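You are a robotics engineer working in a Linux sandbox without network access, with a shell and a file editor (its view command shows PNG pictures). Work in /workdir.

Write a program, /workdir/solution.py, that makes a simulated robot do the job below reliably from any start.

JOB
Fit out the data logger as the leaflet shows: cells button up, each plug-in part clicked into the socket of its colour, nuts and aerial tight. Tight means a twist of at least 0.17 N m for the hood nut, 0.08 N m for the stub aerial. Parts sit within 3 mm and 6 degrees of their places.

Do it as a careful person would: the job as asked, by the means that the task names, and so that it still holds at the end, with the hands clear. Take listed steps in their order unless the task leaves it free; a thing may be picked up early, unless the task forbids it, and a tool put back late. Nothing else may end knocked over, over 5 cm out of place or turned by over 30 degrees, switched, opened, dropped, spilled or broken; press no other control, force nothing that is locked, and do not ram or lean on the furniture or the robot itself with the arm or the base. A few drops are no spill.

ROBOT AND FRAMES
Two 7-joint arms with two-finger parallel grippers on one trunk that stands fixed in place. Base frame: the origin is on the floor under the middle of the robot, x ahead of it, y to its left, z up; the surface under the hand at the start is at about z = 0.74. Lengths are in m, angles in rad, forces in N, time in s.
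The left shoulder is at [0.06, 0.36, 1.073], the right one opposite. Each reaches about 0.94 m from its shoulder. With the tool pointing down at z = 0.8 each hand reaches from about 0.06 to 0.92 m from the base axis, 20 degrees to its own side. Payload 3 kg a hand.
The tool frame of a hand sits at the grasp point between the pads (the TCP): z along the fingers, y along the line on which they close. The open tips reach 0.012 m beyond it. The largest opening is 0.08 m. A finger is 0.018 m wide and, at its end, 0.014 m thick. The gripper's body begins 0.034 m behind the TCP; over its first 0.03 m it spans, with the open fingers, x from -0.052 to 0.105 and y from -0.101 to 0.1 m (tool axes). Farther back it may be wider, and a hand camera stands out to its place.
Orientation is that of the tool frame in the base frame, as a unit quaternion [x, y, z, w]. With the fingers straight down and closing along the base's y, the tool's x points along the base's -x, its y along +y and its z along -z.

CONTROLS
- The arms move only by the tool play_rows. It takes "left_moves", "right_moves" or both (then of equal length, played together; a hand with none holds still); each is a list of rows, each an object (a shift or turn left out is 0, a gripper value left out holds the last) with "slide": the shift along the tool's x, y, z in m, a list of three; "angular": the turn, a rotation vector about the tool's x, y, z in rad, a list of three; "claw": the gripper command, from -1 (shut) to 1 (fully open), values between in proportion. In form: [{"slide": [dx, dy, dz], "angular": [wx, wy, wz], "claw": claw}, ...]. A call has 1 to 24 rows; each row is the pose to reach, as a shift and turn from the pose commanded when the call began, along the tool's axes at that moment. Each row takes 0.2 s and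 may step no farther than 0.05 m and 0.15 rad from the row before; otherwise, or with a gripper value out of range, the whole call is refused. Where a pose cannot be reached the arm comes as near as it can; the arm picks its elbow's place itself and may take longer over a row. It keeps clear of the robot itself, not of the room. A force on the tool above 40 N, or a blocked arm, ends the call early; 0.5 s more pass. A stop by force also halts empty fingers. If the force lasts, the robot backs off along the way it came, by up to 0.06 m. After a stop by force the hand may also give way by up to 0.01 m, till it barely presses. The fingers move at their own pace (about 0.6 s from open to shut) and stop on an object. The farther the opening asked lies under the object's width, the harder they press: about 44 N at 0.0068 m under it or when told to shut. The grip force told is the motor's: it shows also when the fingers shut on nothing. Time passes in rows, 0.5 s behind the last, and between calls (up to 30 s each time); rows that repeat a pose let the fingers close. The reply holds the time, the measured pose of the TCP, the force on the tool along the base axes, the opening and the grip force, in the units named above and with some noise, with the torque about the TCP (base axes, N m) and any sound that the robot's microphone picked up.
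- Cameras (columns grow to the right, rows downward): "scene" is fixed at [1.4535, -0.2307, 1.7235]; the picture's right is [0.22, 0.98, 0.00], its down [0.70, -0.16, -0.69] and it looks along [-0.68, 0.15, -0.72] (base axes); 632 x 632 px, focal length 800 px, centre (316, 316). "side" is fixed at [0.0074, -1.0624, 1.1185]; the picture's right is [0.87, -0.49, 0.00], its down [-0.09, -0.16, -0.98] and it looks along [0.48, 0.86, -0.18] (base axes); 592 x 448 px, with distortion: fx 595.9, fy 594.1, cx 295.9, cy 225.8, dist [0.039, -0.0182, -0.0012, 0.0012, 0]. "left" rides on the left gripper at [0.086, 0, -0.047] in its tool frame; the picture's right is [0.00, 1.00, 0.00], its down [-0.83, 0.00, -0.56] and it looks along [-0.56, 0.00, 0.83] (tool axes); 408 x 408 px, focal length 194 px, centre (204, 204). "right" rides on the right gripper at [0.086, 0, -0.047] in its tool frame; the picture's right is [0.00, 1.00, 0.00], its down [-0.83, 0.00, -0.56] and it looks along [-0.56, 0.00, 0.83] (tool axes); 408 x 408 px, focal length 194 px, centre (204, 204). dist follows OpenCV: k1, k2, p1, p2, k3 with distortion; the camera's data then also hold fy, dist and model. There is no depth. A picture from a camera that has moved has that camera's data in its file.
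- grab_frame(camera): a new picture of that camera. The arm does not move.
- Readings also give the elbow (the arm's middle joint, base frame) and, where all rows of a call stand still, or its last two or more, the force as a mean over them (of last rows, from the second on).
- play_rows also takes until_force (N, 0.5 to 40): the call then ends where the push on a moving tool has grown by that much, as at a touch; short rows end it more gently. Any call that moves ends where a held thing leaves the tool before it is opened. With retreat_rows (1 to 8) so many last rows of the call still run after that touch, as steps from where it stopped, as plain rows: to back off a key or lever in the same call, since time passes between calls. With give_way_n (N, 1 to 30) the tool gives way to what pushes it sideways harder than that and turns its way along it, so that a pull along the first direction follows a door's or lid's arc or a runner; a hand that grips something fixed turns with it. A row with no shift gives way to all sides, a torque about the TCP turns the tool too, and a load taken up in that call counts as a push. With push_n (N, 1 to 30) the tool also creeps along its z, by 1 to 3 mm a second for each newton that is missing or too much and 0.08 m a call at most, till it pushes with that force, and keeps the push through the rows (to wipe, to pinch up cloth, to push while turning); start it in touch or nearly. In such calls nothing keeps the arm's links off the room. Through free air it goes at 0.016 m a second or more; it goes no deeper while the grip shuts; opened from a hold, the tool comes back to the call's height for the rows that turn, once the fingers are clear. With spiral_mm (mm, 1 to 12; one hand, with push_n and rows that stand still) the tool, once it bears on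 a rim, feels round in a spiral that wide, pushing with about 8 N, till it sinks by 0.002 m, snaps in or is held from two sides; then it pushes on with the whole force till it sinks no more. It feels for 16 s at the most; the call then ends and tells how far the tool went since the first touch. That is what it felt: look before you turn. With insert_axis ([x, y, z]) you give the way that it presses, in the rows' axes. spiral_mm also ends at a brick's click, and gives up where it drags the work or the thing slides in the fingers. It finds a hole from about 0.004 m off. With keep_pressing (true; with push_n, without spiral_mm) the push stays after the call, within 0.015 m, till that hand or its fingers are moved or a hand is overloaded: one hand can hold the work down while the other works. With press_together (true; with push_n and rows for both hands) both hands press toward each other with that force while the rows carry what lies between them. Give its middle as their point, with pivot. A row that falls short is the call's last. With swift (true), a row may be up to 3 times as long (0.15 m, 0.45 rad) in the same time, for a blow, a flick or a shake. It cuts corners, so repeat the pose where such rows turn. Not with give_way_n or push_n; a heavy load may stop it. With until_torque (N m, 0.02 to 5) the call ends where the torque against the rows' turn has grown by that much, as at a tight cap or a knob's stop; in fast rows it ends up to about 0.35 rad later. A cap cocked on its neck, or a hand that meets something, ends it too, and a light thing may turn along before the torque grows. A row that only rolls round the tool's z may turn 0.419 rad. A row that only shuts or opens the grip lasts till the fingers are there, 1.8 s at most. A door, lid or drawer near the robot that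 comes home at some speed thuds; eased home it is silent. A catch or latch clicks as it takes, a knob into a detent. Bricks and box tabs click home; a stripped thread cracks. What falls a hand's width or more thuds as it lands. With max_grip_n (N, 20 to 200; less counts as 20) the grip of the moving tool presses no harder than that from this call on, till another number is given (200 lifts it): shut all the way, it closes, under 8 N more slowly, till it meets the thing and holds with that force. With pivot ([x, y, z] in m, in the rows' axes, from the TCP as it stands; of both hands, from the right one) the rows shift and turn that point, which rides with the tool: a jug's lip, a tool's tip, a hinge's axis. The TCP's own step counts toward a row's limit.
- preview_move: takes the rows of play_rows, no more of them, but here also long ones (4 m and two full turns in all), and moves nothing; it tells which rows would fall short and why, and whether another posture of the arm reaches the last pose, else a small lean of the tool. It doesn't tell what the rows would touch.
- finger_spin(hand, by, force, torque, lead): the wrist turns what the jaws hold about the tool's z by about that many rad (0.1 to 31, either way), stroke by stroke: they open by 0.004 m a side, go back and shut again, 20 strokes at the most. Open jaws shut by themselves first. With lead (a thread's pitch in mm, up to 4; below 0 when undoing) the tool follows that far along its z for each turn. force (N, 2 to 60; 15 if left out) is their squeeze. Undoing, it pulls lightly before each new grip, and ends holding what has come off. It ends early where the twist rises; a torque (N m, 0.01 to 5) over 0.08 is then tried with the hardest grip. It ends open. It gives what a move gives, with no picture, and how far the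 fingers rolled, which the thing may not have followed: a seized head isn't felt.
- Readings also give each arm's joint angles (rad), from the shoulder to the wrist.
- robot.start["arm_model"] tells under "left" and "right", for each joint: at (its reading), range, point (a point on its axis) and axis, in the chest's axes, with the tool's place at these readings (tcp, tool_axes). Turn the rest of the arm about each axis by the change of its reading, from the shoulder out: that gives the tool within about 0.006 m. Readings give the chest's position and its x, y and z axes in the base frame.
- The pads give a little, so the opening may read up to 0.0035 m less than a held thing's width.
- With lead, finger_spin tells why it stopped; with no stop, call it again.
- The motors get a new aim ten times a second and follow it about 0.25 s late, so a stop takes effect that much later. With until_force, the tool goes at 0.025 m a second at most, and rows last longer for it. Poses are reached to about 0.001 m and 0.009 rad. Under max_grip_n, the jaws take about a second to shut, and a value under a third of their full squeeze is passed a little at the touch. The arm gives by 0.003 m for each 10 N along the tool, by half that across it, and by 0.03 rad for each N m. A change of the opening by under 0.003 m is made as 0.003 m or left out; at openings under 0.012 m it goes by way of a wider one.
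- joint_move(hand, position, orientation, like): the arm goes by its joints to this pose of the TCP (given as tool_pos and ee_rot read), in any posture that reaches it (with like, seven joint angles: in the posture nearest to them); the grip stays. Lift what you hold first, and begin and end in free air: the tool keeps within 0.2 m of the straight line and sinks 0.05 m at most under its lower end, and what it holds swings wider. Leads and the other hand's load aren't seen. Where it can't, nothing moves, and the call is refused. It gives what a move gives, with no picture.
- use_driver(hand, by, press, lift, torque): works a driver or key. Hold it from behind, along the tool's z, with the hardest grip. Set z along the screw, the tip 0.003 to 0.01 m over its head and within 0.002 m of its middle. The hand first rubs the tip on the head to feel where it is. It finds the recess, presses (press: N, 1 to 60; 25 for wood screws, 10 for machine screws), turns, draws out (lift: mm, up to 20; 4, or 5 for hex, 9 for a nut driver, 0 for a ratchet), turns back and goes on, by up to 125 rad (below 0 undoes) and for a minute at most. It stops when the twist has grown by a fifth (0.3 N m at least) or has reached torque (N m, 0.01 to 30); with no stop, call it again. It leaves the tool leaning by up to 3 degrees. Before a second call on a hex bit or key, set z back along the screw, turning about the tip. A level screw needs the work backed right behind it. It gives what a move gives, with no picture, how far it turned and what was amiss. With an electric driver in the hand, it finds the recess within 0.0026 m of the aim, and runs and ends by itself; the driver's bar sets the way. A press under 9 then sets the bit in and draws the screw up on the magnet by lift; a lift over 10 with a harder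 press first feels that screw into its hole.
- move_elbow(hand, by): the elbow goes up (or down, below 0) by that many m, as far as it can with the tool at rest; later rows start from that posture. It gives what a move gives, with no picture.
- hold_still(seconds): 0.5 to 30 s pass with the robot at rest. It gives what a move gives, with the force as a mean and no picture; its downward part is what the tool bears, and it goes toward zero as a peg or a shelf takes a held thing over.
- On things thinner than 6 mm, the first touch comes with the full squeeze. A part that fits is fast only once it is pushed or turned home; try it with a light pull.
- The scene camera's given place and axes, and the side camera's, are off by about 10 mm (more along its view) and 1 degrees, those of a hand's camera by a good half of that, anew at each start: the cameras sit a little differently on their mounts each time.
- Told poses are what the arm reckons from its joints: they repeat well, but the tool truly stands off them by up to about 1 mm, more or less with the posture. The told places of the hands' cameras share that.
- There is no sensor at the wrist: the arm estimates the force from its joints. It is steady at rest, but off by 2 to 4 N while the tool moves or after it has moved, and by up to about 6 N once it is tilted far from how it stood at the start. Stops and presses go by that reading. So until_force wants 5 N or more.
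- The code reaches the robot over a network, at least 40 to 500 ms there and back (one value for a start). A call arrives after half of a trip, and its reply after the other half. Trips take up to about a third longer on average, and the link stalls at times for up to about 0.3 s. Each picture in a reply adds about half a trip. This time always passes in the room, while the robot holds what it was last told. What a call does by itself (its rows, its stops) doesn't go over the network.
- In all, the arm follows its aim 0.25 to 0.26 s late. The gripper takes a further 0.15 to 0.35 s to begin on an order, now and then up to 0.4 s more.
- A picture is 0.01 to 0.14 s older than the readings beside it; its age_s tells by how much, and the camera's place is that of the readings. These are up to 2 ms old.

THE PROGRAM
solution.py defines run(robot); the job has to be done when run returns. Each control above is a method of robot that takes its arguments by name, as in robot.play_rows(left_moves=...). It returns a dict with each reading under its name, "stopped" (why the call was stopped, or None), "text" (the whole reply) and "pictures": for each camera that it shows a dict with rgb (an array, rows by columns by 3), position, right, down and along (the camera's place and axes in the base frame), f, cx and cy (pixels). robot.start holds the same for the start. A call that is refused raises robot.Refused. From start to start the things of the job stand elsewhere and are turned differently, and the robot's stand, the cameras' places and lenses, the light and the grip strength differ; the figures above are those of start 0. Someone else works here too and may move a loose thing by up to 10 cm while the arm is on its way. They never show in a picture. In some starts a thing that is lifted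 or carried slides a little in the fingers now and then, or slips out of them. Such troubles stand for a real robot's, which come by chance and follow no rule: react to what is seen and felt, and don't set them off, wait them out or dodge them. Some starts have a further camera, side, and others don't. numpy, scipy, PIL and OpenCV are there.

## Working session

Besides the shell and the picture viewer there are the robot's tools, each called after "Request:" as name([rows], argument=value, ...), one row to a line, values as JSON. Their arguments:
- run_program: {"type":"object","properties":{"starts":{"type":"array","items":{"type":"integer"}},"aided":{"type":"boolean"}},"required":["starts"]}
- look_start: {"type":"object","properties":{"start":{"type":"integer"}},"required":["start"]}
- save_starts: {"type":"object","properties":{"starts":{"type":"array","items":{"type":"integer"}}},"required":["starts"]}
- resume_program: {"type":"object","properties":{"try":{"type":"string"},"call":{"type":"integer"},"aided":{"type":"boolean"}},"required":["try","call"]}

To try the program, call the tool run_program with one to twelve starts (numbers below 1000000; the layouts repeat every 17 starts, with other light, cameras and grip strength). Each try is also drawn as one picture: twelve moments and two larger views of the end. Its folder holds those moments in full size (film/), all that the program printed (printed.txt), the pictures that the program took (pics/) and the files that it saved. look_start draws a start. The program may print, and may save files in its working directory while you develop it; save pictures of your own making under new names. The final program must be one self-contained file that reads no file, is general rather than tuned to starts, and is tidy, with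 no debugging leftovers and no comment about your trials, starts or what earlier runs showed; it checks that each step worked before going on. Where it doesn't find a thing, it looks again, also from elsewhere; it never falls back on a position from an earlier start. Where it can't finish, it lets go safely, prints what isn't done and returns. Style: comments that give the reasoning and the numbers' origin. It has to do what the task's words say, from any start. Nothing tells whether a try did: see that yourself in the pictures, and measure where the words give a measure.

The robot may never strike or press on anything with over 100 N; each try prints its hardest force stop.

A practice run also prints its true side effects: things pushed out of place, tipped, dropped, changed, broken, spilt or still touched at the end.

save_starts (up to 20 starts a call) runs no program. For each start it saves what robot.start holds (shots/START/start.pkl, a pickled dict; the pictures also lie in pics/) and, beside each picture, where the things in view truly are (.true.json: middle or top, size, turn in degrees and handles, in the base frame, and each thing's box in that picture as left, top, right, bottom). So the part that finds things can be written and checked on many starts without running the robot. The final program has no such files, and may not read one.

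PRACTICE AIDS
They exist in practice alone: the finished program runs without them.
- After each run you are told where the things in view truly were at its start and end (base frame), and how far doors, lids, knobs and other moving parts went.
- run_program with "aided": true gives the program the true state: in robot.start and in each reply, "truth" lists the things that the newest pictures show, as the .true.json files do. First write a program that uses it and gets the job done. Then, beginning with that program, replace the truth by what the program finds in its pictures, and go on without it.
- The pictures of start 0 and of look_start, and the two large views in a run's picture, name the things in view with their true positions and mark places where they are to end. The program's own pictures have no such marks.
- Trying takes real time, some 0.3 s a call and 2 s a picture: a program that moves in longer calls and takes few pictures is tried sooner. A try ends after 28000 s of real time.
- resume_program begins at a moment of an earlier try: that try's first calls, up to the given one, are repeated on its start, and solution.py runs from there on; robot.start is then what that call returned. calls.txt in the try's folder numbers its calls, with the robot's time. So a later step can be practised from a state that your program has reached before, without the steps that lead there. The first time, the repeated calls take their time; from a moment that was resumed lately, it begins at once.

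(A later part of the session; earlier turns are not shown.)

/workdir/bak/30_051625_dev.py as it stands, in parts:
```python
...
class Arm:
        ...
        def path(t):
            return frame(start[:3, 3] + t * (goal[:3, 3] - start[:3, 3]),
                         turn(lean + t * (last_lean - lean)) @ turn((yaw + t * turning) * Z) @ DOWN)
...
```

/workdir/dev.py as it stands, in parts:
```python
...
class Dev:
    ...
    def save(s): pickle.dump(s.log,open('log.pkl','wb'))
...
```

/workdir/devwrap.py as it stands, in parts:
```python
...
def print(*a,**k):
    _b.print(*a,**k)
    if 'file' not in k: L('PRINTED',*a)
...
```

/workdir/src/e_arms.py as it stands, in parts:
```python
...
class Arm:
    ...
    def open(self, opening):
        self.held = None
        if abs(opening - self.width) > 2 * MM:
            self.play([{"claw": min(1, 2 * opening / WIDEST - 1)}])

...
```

View /workdir/v/a.png

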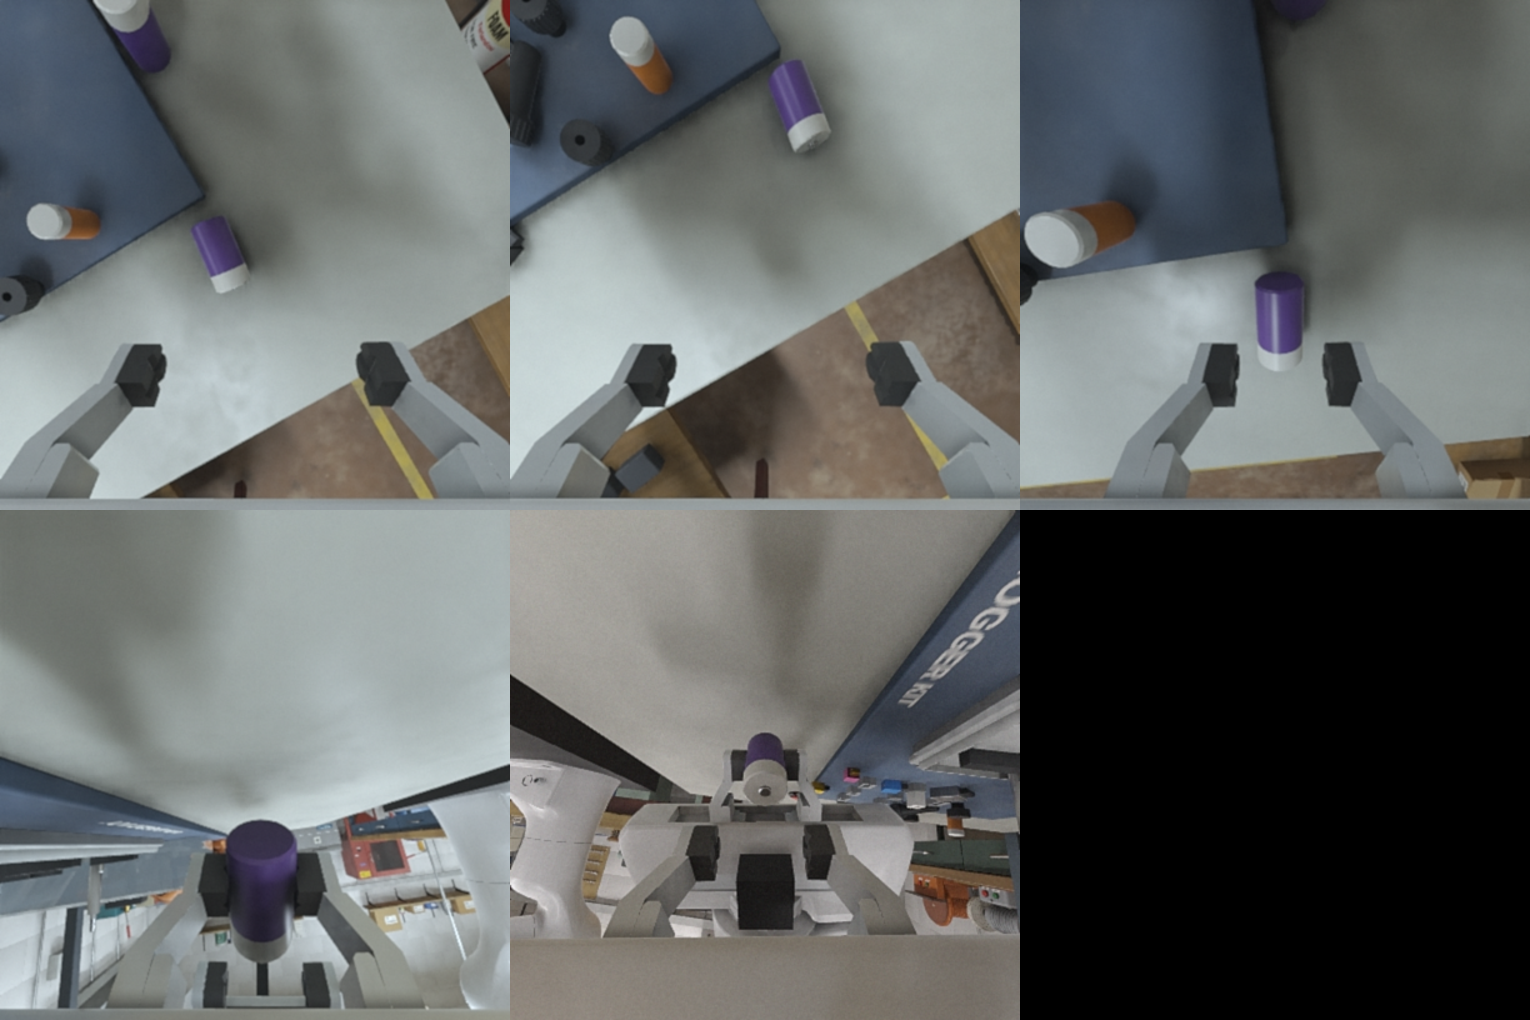

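```bash
cd /workdir; python - <<'P'
from PIL import Image
import glob,os
fs=[f for f in sorted(glob.glob('runs/028_start112/pics/*.png'),key=lambda f:int(os.path.basename(f).split('_')[0])) if 125<=int(os.path.basename(f).split('_')[0])<=165]
print(fs)
ims=[Image.open(f).convert('RGB').resize((510,510)) for f in fs[:6]]
W=Image.new('RGB',(510*3,510*2))
for i,m in enumerate(ims): W.paste(m,((i%3)*510,(i//3)*510))
W.save('v/a.png')
P
grep -h "handed over" runs/028_start*/log.txt | awk '{print $NF}' | sort | uniq -c; sed -n 1,200p src/h_plans.py
```

```text
['runs/028_start112/pics/137_left.png', 'runs/028_start112/pics/146_left.png', 'runs/028_start112/pics/150_left.png', 'runs/028_start112/pics/154_left.png', 'runs/028_start112/pics/157_left.png', 'runs/028_start112/pics/160_left.png', 'runs/028_start112/pics/163_left.png']
      1 0.011
      3 0.0111
      6 0.0112
     11 0.0113
      9 0.0114
      7 0.0115
      1 0.0116
      4 0.0119
     12 0.012
      1 0.0129
      2 0.013
      1 0.0131
      1 0.0132
      1 0.0133
      1 0.0134
      1 0.0187
      1 0.0189
      1 0.0227
      5 0.0246
      1 0.0247
      1 0.0249
      2 0.0252


# ---------------------------------------------------------------- planning grasps

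MARGINS = np.array([1.5, 3, 5, 10]) * MM
# What a plan is charged for clearing none, one, ... or all of the margins.
CROWDING = (np.inf, 3, 1, 0.3, 0)
# Lines across the table before the kit, where both arms reach. The first is 0.2 m from the table's
# edge, which is about as far as a cell rolls after a fall.
LANES = np.array([-0.19, -0.24, -0.29])


@lru_cache(maxsize=None)
def hand_points(opening):
    """Points over the front and sides of the hand, at an opening in whole millimetres."""
    solids = hand_shape(10 * opening).solids + HAND_BACK.solids
    skin = [row[:3] for solid in solids
            for row in solid.skin(3 * MM if solid.radius < 20 * MM else 8 * MM) if row[5] > -0.5]
    return np.vstack([skin, *(solid.corners for solid in solids)])


def hand_at(pose, opening):
    return carry(pose, hand_points(round(opening / MM)))


class Room:
    """Where a hand may go: everything on the table, grown by each of MARGINS.

    Hands come and go straight up and down, so a pose that is clear has a clear way to it.
    """

    def __init__(self, kit, things, failures=()):
        pieces = pieces_of([*things, Thing(SURROUNDINGS, kit)])
        self.kit, self.failures = kit, failures
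        self.maps = [HeightMap(kit, pieces, margin) for margin in MARGINS]

    def crowding(self, points):
        cleared = itertools.takewhile(lambda heights: heights.air(points) > 1 * MM, self.maps)
        return CROWDING[len(list(cleared))]

    def lift(self, points):
        """How far the points have to rise to be well clear; below 0 if they are."""
        return 8 * MM - self.maps[-1].air(points)

    def distrust(self, hand):
        """What a grasp is charged for failed ones along its line or just like it; one may be chance."""
        likeness = sum(int(distance(hand, failed) < 15 * MM and abs(hand[:3, 1] @ failed[:3, 1]) > 0.9)
                       + is_near(hand, failed, 25 * MM) for failed in self.failures)
        return 1.5 * max(0, likeness - 2)


def awkwardness(arm, pose):
    """What a pose costs an arm: turning its wrist far, and reaching into the other's side."""
    across = -arm.side * pose[1, 3]
    joints = arm.solve(pose) if across < 0.27 and pose[2, 3] < HIGHEST - 20 * MM else None
    # A pose at the end of a joint's range leaves nothing for the way there.
    if joints is None or min(*(joints - arm.lowest), *(arm.highest - joints)) < 0.05:
        return np.inf
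    return 0.15 * abs(joints[6] + 0.4) + 6 * max(0, across - 0.05) + max(0, 1.1 - joints[3])


class Grasp:
    """A way to take hold of a part; hold is the part's pose in the tool frame afterwards.

    The fingers may close by the slack further than the width: the pads give, and a round part or
    the tip of a long one sinks into their groove.
    """

    def __init__(self, part, pose, width, opening, hold, cost, slack=None):
        self.part, self.pose, self.hold, self.cost = part, pose, hold, cost
        self.width, self.opening, self.slack = width, opening, slack or max(4 * MM, 0.12 * width)


def clears(part, hand, opening, width, room):
    """Whether the open hand stays off the part as it comes down, and then closes on nothing else."""
    if room.crowding(hand_at(hand, width)) == np.inf:
        return False
    back, corners = inverse(part.pose), part.shape.corners
    for height in (0, 6 * MM, 14 * MM):
        points = hand_at(back @ shift(z=height) @ hand, opening)
        points = points[np.all((points > corners.min(0) - MM) & (points < corners.max(0) + MM), 1)]
        if len(points) and part.shape.gap(points).min() < 0.7 * MM:
            return False
    return True


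def closings(part, widths):
    """The part's axes that pads can close along, if it were turned so; with the width there."""
    pose, kind = part.pose, part.kind
    if not kind.is_round:
        spins = [pose]
    elif abs(pose[2, 2]) > 0.95:
        spins = [pose @ spin(angle * Z) for angle in np.arange(0, 180, 15) * DEG]
    else:
        level = unit(np.cross(Z, pose[:3, 2]))
        spins = [frame(pose[:3, 3], np.transpose([level, np.cross(pose[:3, 2], level), pose[:3, 2]]))]
    for spun, index, sign in itertools.product(spins, range(3), (1, -1)):
        if widths[index] and abs(spun[2, index]) < 0.72:
            yield spun, sign * spun[:3, index], widths[index]


def closing_hand(closing, pitch, roll=0.0):
    """The axes of a downward hand that closes along a direction, leaning by so much."""
    return turn((heading(closing) - 90 * DEG) * Z) @ turn(pitch * Y) @ turn(roll * X) @ DOWN


def fine_choices(kind, role):
    """Small variations of a grasp, cheapest first: (cost, the part's place between the pads, play)."""
    # How far beyond the TCP the part lies: best in the pads' groove, but the tips must clear the floor.
    if kind.is_large:
        depths = {0: 0, 1.5: 0.5, 3: 1, 4.5: 2}
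    else:
        depths = {0: 0, 1.5: 0.5} if role == "fit" else {3: 0, 5.5: 0.1, 7.4: 0.3, 9: 2}
    sideways = (0, 4, -4, 7, -7) if role == "move" and not kind.is_large else (0,)
    return sorted(((charge + abs(aside) / 7 + 0.7 * (play < 9), np.array([aside, 0, depth]) * MM, play * MM)
                   for (depth, charge), aside, play in itertools.product(depths.items(), sideways, (9, 5))),
                  key=lambda choice: choice[0])


def grasps(part, role, room):
    """The grasps in a role that the room leaves free."""
    kind, choices = part.kind, fine_choices(part.kind, role)
    if role == "fit" and part.pose[2, 2] < np.cos((35 if kind.is_large else 10) * DEG):
        return
    # Leaning gives reach and room. The camera keeps the hand from leaning far to its side, and a
    # lean across the jaws turns the part with it, which only the board may need.
    pitches = (0, 15, -15, 30, -25, 40) if role != "fit" or kind.is_large else (0,)
    rolls = (0, 5, -5, 10, -10) if kind is BOARD else (0,)
    for point, widths in kind.holds[role]:
        for (pose, closing, width), pitch, roll in itertools.product(closings(part, widths), pitches, rolls):
            axes = closing_hand(closing, pitch * DEG, roll * DEG)
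            # The pads square a small part up as they close; with a large one the hand leans along.
            if kind.is_large:
                axes = swing(closing * (1, 1, 0), closing) @ axes
            squared = axes.T @ swing(closing, axes[:, 1]) @ pose[:3, :3]
            axis, best = squared[:, 2], None
            if role == "give" and axis[2] < -0.3:
                continue
            # A hand that closes on the foot must pass the wider body above it.
            widest = width + 4 * MM * (role == "give" and not kind.is_round)
            # One that leans along still comes straight down, so over the last 15 mm it drifts sideways.
            widest += 2 * 15 * MM * abs(closing[2]) * kind.is_large
            for cost, at, play in choices:
                cost += abs(pitch) / 30 + abs(roll) / 5 + 8 * abs(point[1]) + 0.5 * (width == widths[2])
                if best and cost >= best.cost:
                    break
                if role == "give":
                    at = at + axis * (FINGER_HALF * abs(axis[0]) + FINGER_REACH * max(axis[2], 0) - at @ axis)
                hand, opening = frame(carry(pose, point) - axes @ at, axes), widest + play
                cost += room.crowding(hand_at(hand, opening)) if opening <= WIDEST else np.inf
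                if cost < (best.cost if best else np.inf) and clears(part, hand, opening, width, room):
                    best = Grasp(part, hand, width, opening, frame(at - squared @ point, squared), cost)
            if best:
                yield best


def odd_grasps(part, room):
    """Grasps on whatever stands free of a part that is hemmed in, found by trying at random."""
    points, normals = carry(part.pose, part.shape.skin[0]), part.shape.skin[1] @ part.pose[:3, :3].T
    for index in CHANCE.choice(np.flatnonzero(abs(normals[:, 2]) < 0.72), 6000):
        skew, pitch, roll = CHANCE.normal(size=3) * (10, 20, 12) * DEG
        axes = closing_hand(turn(skew * Z) @ normals[index] * CHANCE.choice((1, -1)), pitch, roll)
        local = (points - points[index]) @ axes + CHANCE.uniform((-9, 0, 0), (9, 0, 9)) * MM
        between = np.flatnonzero((abs(local[:, 0]) < FINGER_HALF) & (abs(local[:, 2] - 2 * MM) < 8 * MM))
        across = local[between, 1]
        touches = [between[across > across.max() - MM], between[across < across.min() + MM]]
        front, back = (local[touch].mean(0) for touch in touches)
        facings = [normals[touch].mean(0) @ axes * sign for touch, sign in zip(touches, (1, -1))]
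        # Friction holds where the two touches face each other to within about 25 degrees.
        slant = max(angle_between(direction, Y) for direction in (*facings, front - back))
        width = across.max() - across.min()
        opening, centre = width + CHANCE.choice((5, 9)) * MM, (front + back) / 2
        if slant > 25 * DEG or width < 5 * MM or opening > WIDEST:
            continue
        hand = frame(points[index] + axes @ (centre * Y - local[index]), axes)
        hold = inverse(hand) @ part.pose
        lever = np.linalg.norm(carry(hold, part.shape.middle) - centre * (1, 0, 1))
        cost = (np.hypot(pitch, roll) / (30 * DEG) + slant / (10 * DEG) + lever / (10 * MM)
                + max(0, centre[2] / MM - 6) + abs(centre[0]) / (5 * MM) + 0.7 * (opening < width + 7 * MM)
                + room.crowding(hand_at(hand, opening)))
        if cost < np.inf and clears(part, hand, opening, width, room):
            yield Grasp(part, hand, width, opening, hold, cost, slack=width - 4 * MM)


def seatings(kind, seat):
    """The poses in which a part sits rightly in its seat."""
    step = 15 if kind.is_round else 360 if kind is BOARD else 180
    return [seat @ spin(angle * DEG * Z) for angle in range(0, 360, step)]


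def placing(arm, kind, hold, width, seat, room):
    """The cheapest way for a hand with this hold to seat its part: (cost, the part's pose)."""
    options = [(room.crowding(hand_at(pose @ inverse(hold), width + 6 * MM)), pose)
               for pose in seatings(kind, seat)]
    options = [(cost + awkwardness(arm, pose @ inverse(hold)), pose)
               for cost, pose in options if cost < np.inf]
    return min(options, key=lambda option: option[0], default=(np.inf, None))


def hands_gap(giver_opening, relative, taker_opening):
```

View /workdir/v/a.png

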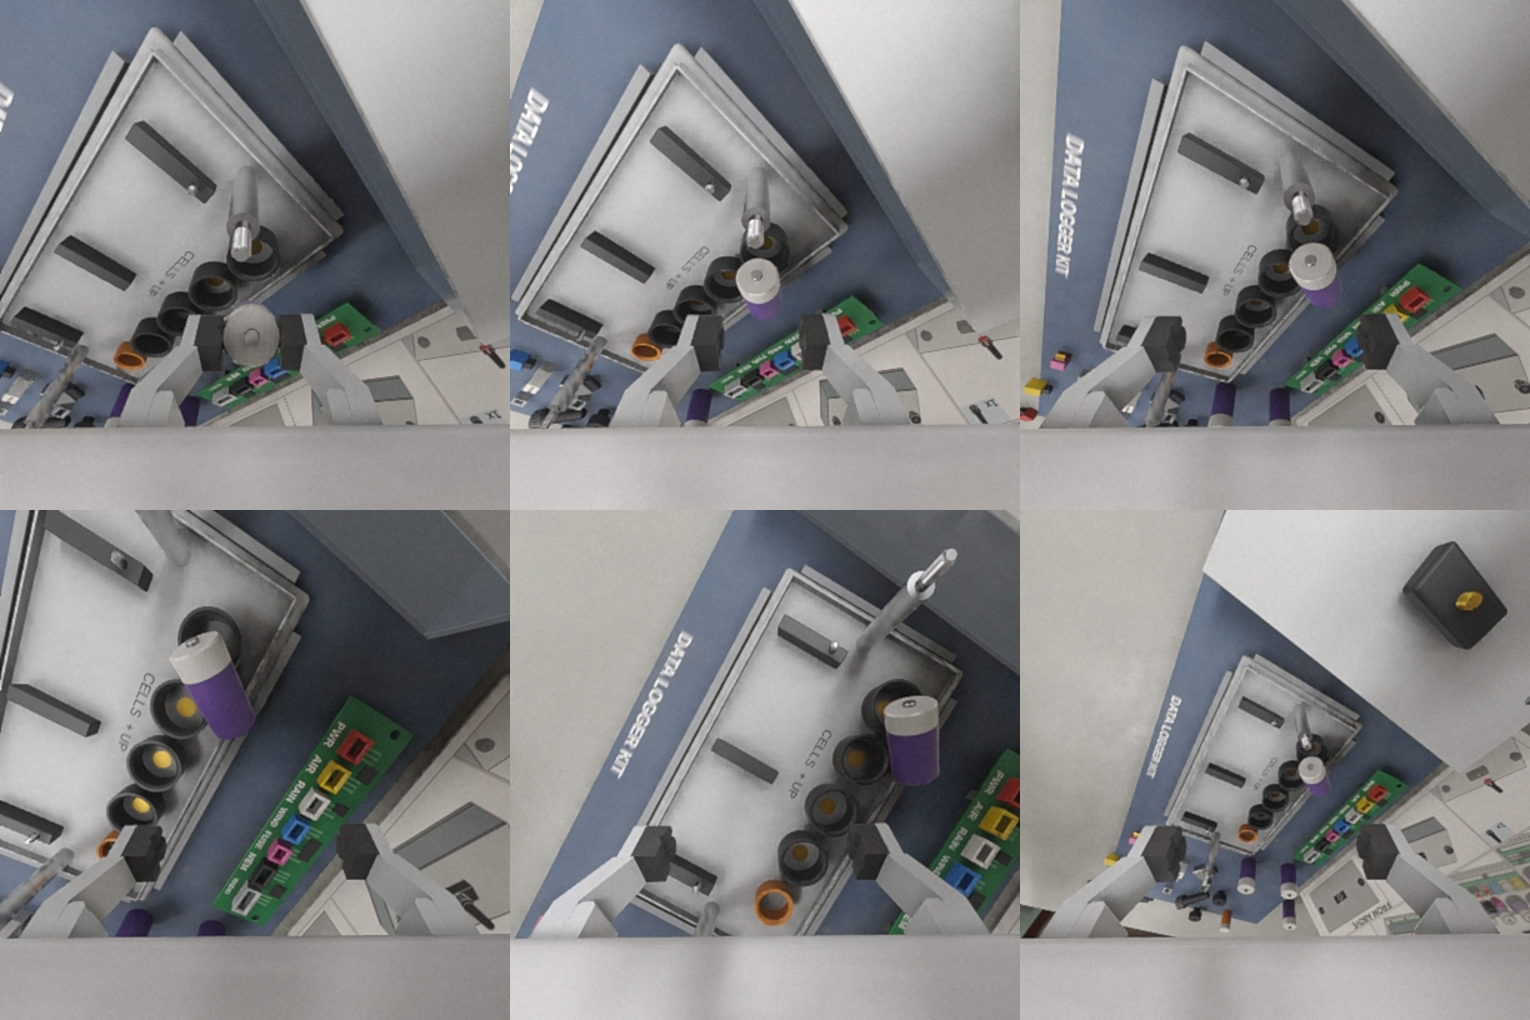

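```bash
cd /workdir; sed -n 200,310p src/h_plans.py; cat src/c_kit.py | sed -n 1,161p
```

```text
def hands_gap(giver_opening, relative, taker_opening):
    """The least gap between the hands while the taker comes in along its fingers."""
    points = np.vstack([hand_at(relative @ shift(z=-back * MM), taker_opening) for back in (0, 12, 30)])
    points = points[np.linalg.norm(points, axis=1) < 0.17]
    return min(hand_shape(10 * round(giver_opening / MM)).gap(points).min(), HAND_BACK.gap(points).min())


class Handover:
    """Where the giver offers a part, and the grasp with which the taker takes it there."""

    def __init__(self, offer, grasp):
        self.offer, self.grasp = offer, grasp


def handover(giver, kind, hold, width, seat, room):
    """Plans how a part held by its foot passes to the other hand; None if it can't."""
    taker, best = giver.rig.other(giver), None
    point, widths = kind.holds["fit"][0]
    firm = widths.max()
    for angle in np.arange(0, 360, 90 if kind.is_round else 180) * DEG:
        taken = inverse(frame(point, turn(angle * Z) @ DOWN))
        relative = hold @ inverse(taken)
        gap = hands_gap(width, relative, firm + 12 * MM)
        if gap < 2.5 * MM:
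            continue
        cost = 1 + max(0, 6 - gap / MM) / 4 + placing(taker, kind, taken, firm, seat, room)[0]
        # The hands point toward each other along y, and as far downward as they can.
        level = swing(Z - relative[:3, 2], -giver.side * Y)
        options = [turn(roll * Y) @ level for roll in np.arange(0, 360, 15) * DEG]
        for axes in sorted(options, key=lambda axes: axes[2] @ (Z + relative[:3, 2] - 0.1 * X))[:8]:
            # Midway between the shoulders, and a hand's width up, both wrists move freely.
            offer = frame((room.kit[0, 3] + LANES[0], 0, TABLE_Z + 0.13), axes)
            # What could roll off the table after a fall is passed as low as the wrists allow.
            if kind in (CELL, CANISTER):
                offer[2, 3] += 0.2 * min(0, max(axes[2, 2], axes[2] @ relative[:3, 2]))
            points = np.vstack([hand_at(offer, width), hand_at(offer @ relative, firm)])
            # The hands come and go sideways.
            offer[2, 3] += max(0, *(room.lift(points + 35 * MM * k * Y) + 5 * MM for k in range(-4, 5)))
            total = cost + awkwardness(giver, offer) + awkwardness(taker, offer @ relative)
            if total < (best.grasp.cost if best else np.inf):
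                best = Handover(offer, Grasp(None, offer @ relative, firm, firm + 12 * MM, taken, total))
                break
    return best


class Plan:
    """Which arm takes a part, how, and what for.

    The role is to "fit" it, to "give" it to the other hand, to "move" it to a better place, or to
    "free" it for that by an odd grasp. A plan without an arm stands for there being none.
    """

    def __init__(self, arm=None, grasp=None, role=None, cost=np.inf):
        self.arm, self.grasp, self.role, self.cost = arm, grasp, role, cost


def sequel(arm, grasp, role, seat, room):
    """What it costs to bring the part from this grasp into its seat."""
    task = arm, grasp.part.kind, grasp.hold, grasp.width, seat, room
    if role == "give":
        passing = handover(*task)
        return passing.grasp.cost if passing else np.inf
    return placing(*task)[0] if role == "fit" else 0


def best_plan(arms, part, roles, room, seat):
    """The cheapest plan for a part; roles maps each that may be used to what is charged for it."""
    best = Plan()
    for role, charge in roles.items():
        if charge >= best.cost:
            continue
        options, sequels = odd_grasps(part, room) if role == "free" else grasps(part, role, room), {}
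        for grasp, arm in itertools.product(sorted(options, key=lambda grasp: grasp.cost), arms):
            if charge + grasp.cost >= best.cost:
                break
            cost = charge + grasp.cost + awkwardness(arm, grasp.pose) + room.distrust(grasp.pose)
            # Holds that are nearly the same have the same sequel.
            key = arm, np.round(grasp.hold[:3] / (0.05, 0.05, 0.05, 4 * MM)).astype(int).tobytes()
            if cost < best.cost and key not in sequels:
                sequels[key] = sequel(arm, grasp, role, seat, room)
            if cost + sequels.get(key, 0) < best.cost:
                best = Plan(arm, grasp, role, cost + sequels[key])
    return best


def parking(arm, room):
    """The hand's pose to put its part down: in one of the lanes, clear of the rest."""
    kind, hold, table = arm.held.kind, arm.hold, room.kit[2, 3] - MAT_THICKNESS
    ring = np.array([35 * MM * turn(angle * Z) @ X for angle in np.arange(0, 360, 45) * DEG] + [np.zeros(3)])
    lanes = room.kit[0, 3] + LANES
    lane = lanes[-1 if kind is BOARD else 0]   # the board leaves the safest one to parts that can roll
    spots = sorted(itertools.product(lanes, np.arange(-0.18, 0.23, 0.03), [0]),
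                   key=lambda spot: np.hypot(3 * (spot[0] - lane), spot[1] - 0.05))
    as_held = frame(axes=DOWN @ hold[:3, :3])
    for attitude, allowance in ((levelled(kind, as_held), 8 * MM), (as_held, 20 * MM)):
        # The board keeps its way round. A lying part is best taken again with its head to the front left.
        lead, wish = (X, 0) if abs(attitude[2, 2]) > 0.7 else (Z, 45 * DEG)
        first = wish - heading(attitude[:3, :3] @ lead)
        underside = carry(attitude, kind.shape.corners)[:, 2].min()
        lowest = min(underside, hand_at(attitude @ inverse(hold), arm.width + 10 * MM)[:, 2].min())
        if underside - lowest > allowance:   # the hand would touch down first, and the part fall
            continue
        for spot, more in itertools.product(spots, (0, 30, -30, 60, -60, 90, -90, 135, -135, 180)):
            pose = shift(z=table - lowest) @ frame(spot) @ spin((first + more * DEG) * Z) @ attitude
            hand, around = pose @ inverse(hold), carry(pose, kind.shape.bulk) + ring[:, None]
            if (room.maps[0].under(around).max() < table + 2 * MM and awkwardness(arm, hand) < np.inf
                    and room.crowding(hand_at(shift(z=3 * MM) @ hand, arm.width + 10 * MM)) < 1):
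                return hand
    raise Trouble(f"there is no free place for the {kind.name}")


# ---------------------------------------------------------------- the kit and the hand
# All sizes are in mm, measured in close-up pictures. The kit's frame lies on the mat under the
# middle of the base, x toward the leaflet. A part's z is its axis, upward when it is fitted.

CUPS = [(36, y) for y in (80, 40, 0, -40)]
RING = (36, -80)
STUDS = [(0, 111), (0, -111)]
MAT_THICKNESS = 10 * MM
TABLE_Z = 0.74   # "about", by the task; the fit of the base may move it a little

BASE = Shape(
    [box(144, 260, (0, 8), "white", plain=True)]
    + [box(14, 262, (0, 14), "white", (x, 0), plain=True) for x in (-73, 73)]
    + [box(160, 14, (0, 14), "white", (0, y), plain=True) for y in (-131, 131)]
    + [rod(33.8, (8, 22.8), "black", at) for at in CUPS]
    + [rod(27, (22, 22.8), "black", at, mark=True) for at in CUPS]
    + [rod(27.5, (8, 19), "orange", RING), rod(20.6, (18, 19), "orange", RING, mark=True)]
    + [box(47.6, 9.6, (8, 19.2), "black", (-32, y)) for y in (-91, 0, 91)]
    + [rod(4, (19, 25), "silver", (-18, y), plain=True) for y in (-91, 91)]
    + [rod(12, (8, 69), "silver", at) for at in STUDS]
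    + [rod(5.8, (69, 85.5), "silver", at) for at in STUDS], spacing=5 * MM)

# Empty holders for the plug-in parts.
HOLDERS = Shape([box(12.5, length, (0, 9), "silver", at) for at, length in (
    ((-75, -210), 17.4), ((-75, -255), 17.4), ((-75, -300), 20.4), ((-20, -210), 17.4),
    ((-20, -255), 14.4), ((-20, -300), 17.4), ((35, -255), 26.4))])
# The two bars on which the board lies at first.
RACK = Shape([box(44, 12, (0, 12), "silver", (147, y), plain=True) for y in (-60, 60)])
MAT = box(318, 718, (-10, 0), "mat", (35.5, 0))
# The table without its outermost centimetre, as its edge would pass for a part's.
TABLE = box(706, 1220, (-40, -10), "table", (-23, 80))
# The leaflet leans back by 30 degrees; slabs stand in for its slope.
LEAFLET = Shape([box(200, 430, (-10, top), "white", (313 + 0.577 * below, 0), plain=True)
                 for below, top in itertools.pairwise([*range(-10, 90, 4), *range(90, 271, 20)])])
# Other things lie on the table beyond the hood, so the hands keep 10 cm above it there.
ASIDE = box(810, 300, (-10, 90), "table", (-5, 550))
# So they do above the bench to the table's right, and they keep off the posts of the shelf.
SURROUNDINGS = Shape([ASIDE, box(700, 500, (-10, 190), "table", (-655, -865)),
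                      *(box(70, 70, (-10, 700), "table", (375, y)) for y in (-535, 675))])
# The shelf hangs 0.68 m above the table, and the wrist reaches up to 0.29 m above the TCP.
HIGHEST = TABLE_Z + 0.68 - 0.29 - 0.03

# Each socket's place along the board and its length, from the board's middle.
SOCKETS = {"red": (72, 17.4), "yellow": (49, 17.4), "white": (26, 17.4), "blue": (3, 17.4),
           "pink": (-19, 14.4), "black": (-42, 20.2), "silver": (-70, 26.3)}
SOCKET_X, SOCKET_TOP = -6, 11.2
CHIPS = [(-55.5, 12), (-9.5, 20), (30, 8), (60, 12)]
FINGER_REACH, FINGER_HALF = 12 * MM, 9 * MM


@lru_cache(maxsize=None)
def hand_shape(opening):
    """The hand in its tool frame, at an opening given in whole tenths of a millimetre."""
    solids = [box(42, 202, (-112, -34), "white", plain=True)]
    for side in (-1, 1):
        face = opening / 20
        solids += [box(18, 9, (-5, 10.3), "black", (0, side * (face + 4.7))),
                   box(18, 5, (-6, 12), "white", (0, side * (face + 11.6)), plain=True),
                   box(18, 6, (-24, -6), "white", (0, side * (face + 11.2)), foot=(22, 10),
                       foot_at=(0, side * (face + 21)), plain=True),
                   box(22, 16, (-34, -24), "white", (0, side * (face + 18)), plain=True)]
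    return Shape(solids)


# What its own camera can't see of the hand: a cable box, the camera, its bracket and the wrist.
HAND_BACK = Shape([box(26, 32, (-82, -45), "black", (-40, 0), plain=True),
                   box(38, 28, (-84, -45), "black", (95, 0), plain=True),
                   box(60, 12, (-98, -66), "black", (50, 0), plain=True),
                   box(96, 96, (-160, -112), "white", plain=True)])


class Kind:
    """A sort of loose part.

    Each of grips, foot and waists is a point of the part with the widths there along its x, y and
    z (0 where the pads may not close that way). A grip is where the TCP holds it to fit it. The
    foot is as far as a hand may cover it that passes it to the other. Waists will do to move it.
    It is recognised by its sign, which lies perch above the ground. Its first solid is its body.
    """

    def __init__(self, name, solids, grips, foot=None, waists=None, rests=(), spacing=3 * MM,
                 sign=None, perch=0):
        self.name, self.shape = name, Shape(solids, spacing)
        self.sign, self.perch = Shape(sign) if sign else self.shape, perch * MM
        self.colour, self.body = (sign or solids)[0].colour, Shape(solids[:1], spacing)
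        self.is_round = all(solid.smooth for solid in solids)
        self.is_large = self.shape.radius > 50 * MM
        self.is_pale = self.colour in ("white", "silver")
        self.holds = {role: np.array(stations) * MM for role, stations in
                      dict(fit=grips, give=[foot] if foot else [], move=waists or grips).items()}
        self.rests = [np.eye(3)] + [turn(np.array(rest) * DEG) for rest in rests]

    def resembles(self, other):
        """Whether a small part of another kind may be taken for this one."""
        return (other is not self and not (self.is_large or other.is_large)
                and (other.colour == self.colour or other.is_pale and self.is_pale))

    def lean(self, up):
        """The angle from the nearest way of lying still, given "up" in the part's own axes."""
        if self.is_round:
            return np.min([abs(np.arccos(np.clip(up[..., 2], -1, 1)) - np.arccos(rest[2, 2]))
                           for rest in self.rests], 0)
        return np.arccos(np.clip(np.max([abs(up @ rest[2]) for rest in self.rests], 0), -1, 1))


def station(z, widths, at=(0, 0)):
    return (*at, z), (*widths, 0, 0)[:3]


def plug_in(name, colour, width, length, tongue="black"):
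    """A plug or module: a body 12 mm thick on a tongue."""
    shoulder = TONGUE - length / 2
    solids = [box(width - 0.3, 11.6, (shoulder, length / 2), colour),
              box(width - 5, 6, (-length / 2, shoulder), tongue)]
    # The fingertips, 12 mm beyond the TCP, stay 3 mm above the socket.
    return Kind(name, solids, [station(shoulder + 15, (0, 12))], station(shoulder - 1.5, (width - 5, 6)),
                [station(TONGUE / 2, (width, 12)), station(0, (0, 0, length))],
                rests=(ON_FACE, ON_SIDE, ON_HEAD))


TONGUE = 8.4
ON_FACE, ON_SIDE, ON_HEAD = (90, 0, 0), (0, 90, 0), (180, 0, 0)
PLUGS = [plug_in(f"{colour} plug", colour, 16, 25) for colour in ("blue", "white", "yellow", "red")]
MODULES = [plug_in("radio module", "silver", 25, 36), plug_in("memory module", "black", 19, 32),
           plug_in("fuse", "pink", 13, 22, tongue="gold")]
CELL = Kind("cell", [rod(26, (-25, 10.3), "purple"), rod(26, (10.3, 21.5), "white"),
                     rod(24, (21.5, 22.5), "white", foot=26), rod(8, (22.5, 25), "silver")],
            [station(21, (26,))], station(3, (26,)),
            [station(0, (26, 0, 50)), station(12, (26,)), station(-12, (26,))], rests=(ON_FACE, ON_HEAD))
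CANISTER = Kind("desiccant canister", [rod(19.8, (-18, 9.7), "orange"), rod(20, (9.7, 17.6), "white")],
                [station(17, (20,))], station(0, (20,)),
                [station(0, (20, 0, 36)), station(8, (20,))], rests=(ON_FACE, ON_HEAD))
NUT = Kind("nut", [rod(14.6, (-10, -1), "black"), rod(25, (-1, 9.8), "black"),
                   rod(6, (9, 9.8), "black", mark=True)],
           [station(10, (24,))], station(-2.5, (14.5,)),
           [station(4.5, (24,)), station(0, (0, 0, 20))], rests=(ON_FACE, ON_HEAD))
AERIAL = Kind("aerial", [rod(23, (-33, -19.5), "black"), rod(16, (-19.5, -16.5), "black", foot=23),
                         rod(11.8, (-16.5, 31), "black", foot=16),
                         rod(6, (31, 34), "black", foot=11.8, plain=True)],
              [station(19, (13,))], station(2.5, (15.5,)),
              [station(-5, (15.5,)), station(8, (14,)), station(-26, (23,)), station(0.5, (0, 0, 67))],
              rests=(ON_FACE, (96, 0, 0)))
# The board is held by any of its sockets.
BOARD = Kind("circuit board",
             [box(50.4, 194, (0, 2), "green")]
             + [box(12.5, length, (2, SOCKET_TOP), colour, (SOCKET_X, y))
                for colour, (y, length) in SOCKETS.items()]
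             + [box(10, length, (2, 2.3), "black", (15, y), plain=True) for y, length in CHIPS]
             + [rod(5.7, (1, 2), "black", (14, y), mark=True) for y in (-91, 91)],
             [station(16, (12.5,), (SOCKET_X, y)) for y, _ in SOCKETS.values()], spacing=4 * MM)
# The hood is held by the block on it and known by that and the white round it, as its walls
# are see-through and make poor edges.
HOOD_BLOCK = [box(24, 54.3, (65, 82.4), "black"), rod(7.5, (82.4, 92.4), "gold")]
HOOD = Kind("hood",
            [box(144, 260, (64, 65), "white", plain=True), box(144, 260, (0, 64), "clear", plain=True),
             box(144, 260, (64, 65), "white", mark=True)]
            + HOOD_BLOCK + [rod(7.8, (64, 65), "black", at, mark=True) for at in STUDS],
            [station(79.5, (25,))], spacing=6 * MM, perch=64,
            sign=HOOD_BLOCK + [box(48, 78, (64, 65), "white", plain=True)])
```

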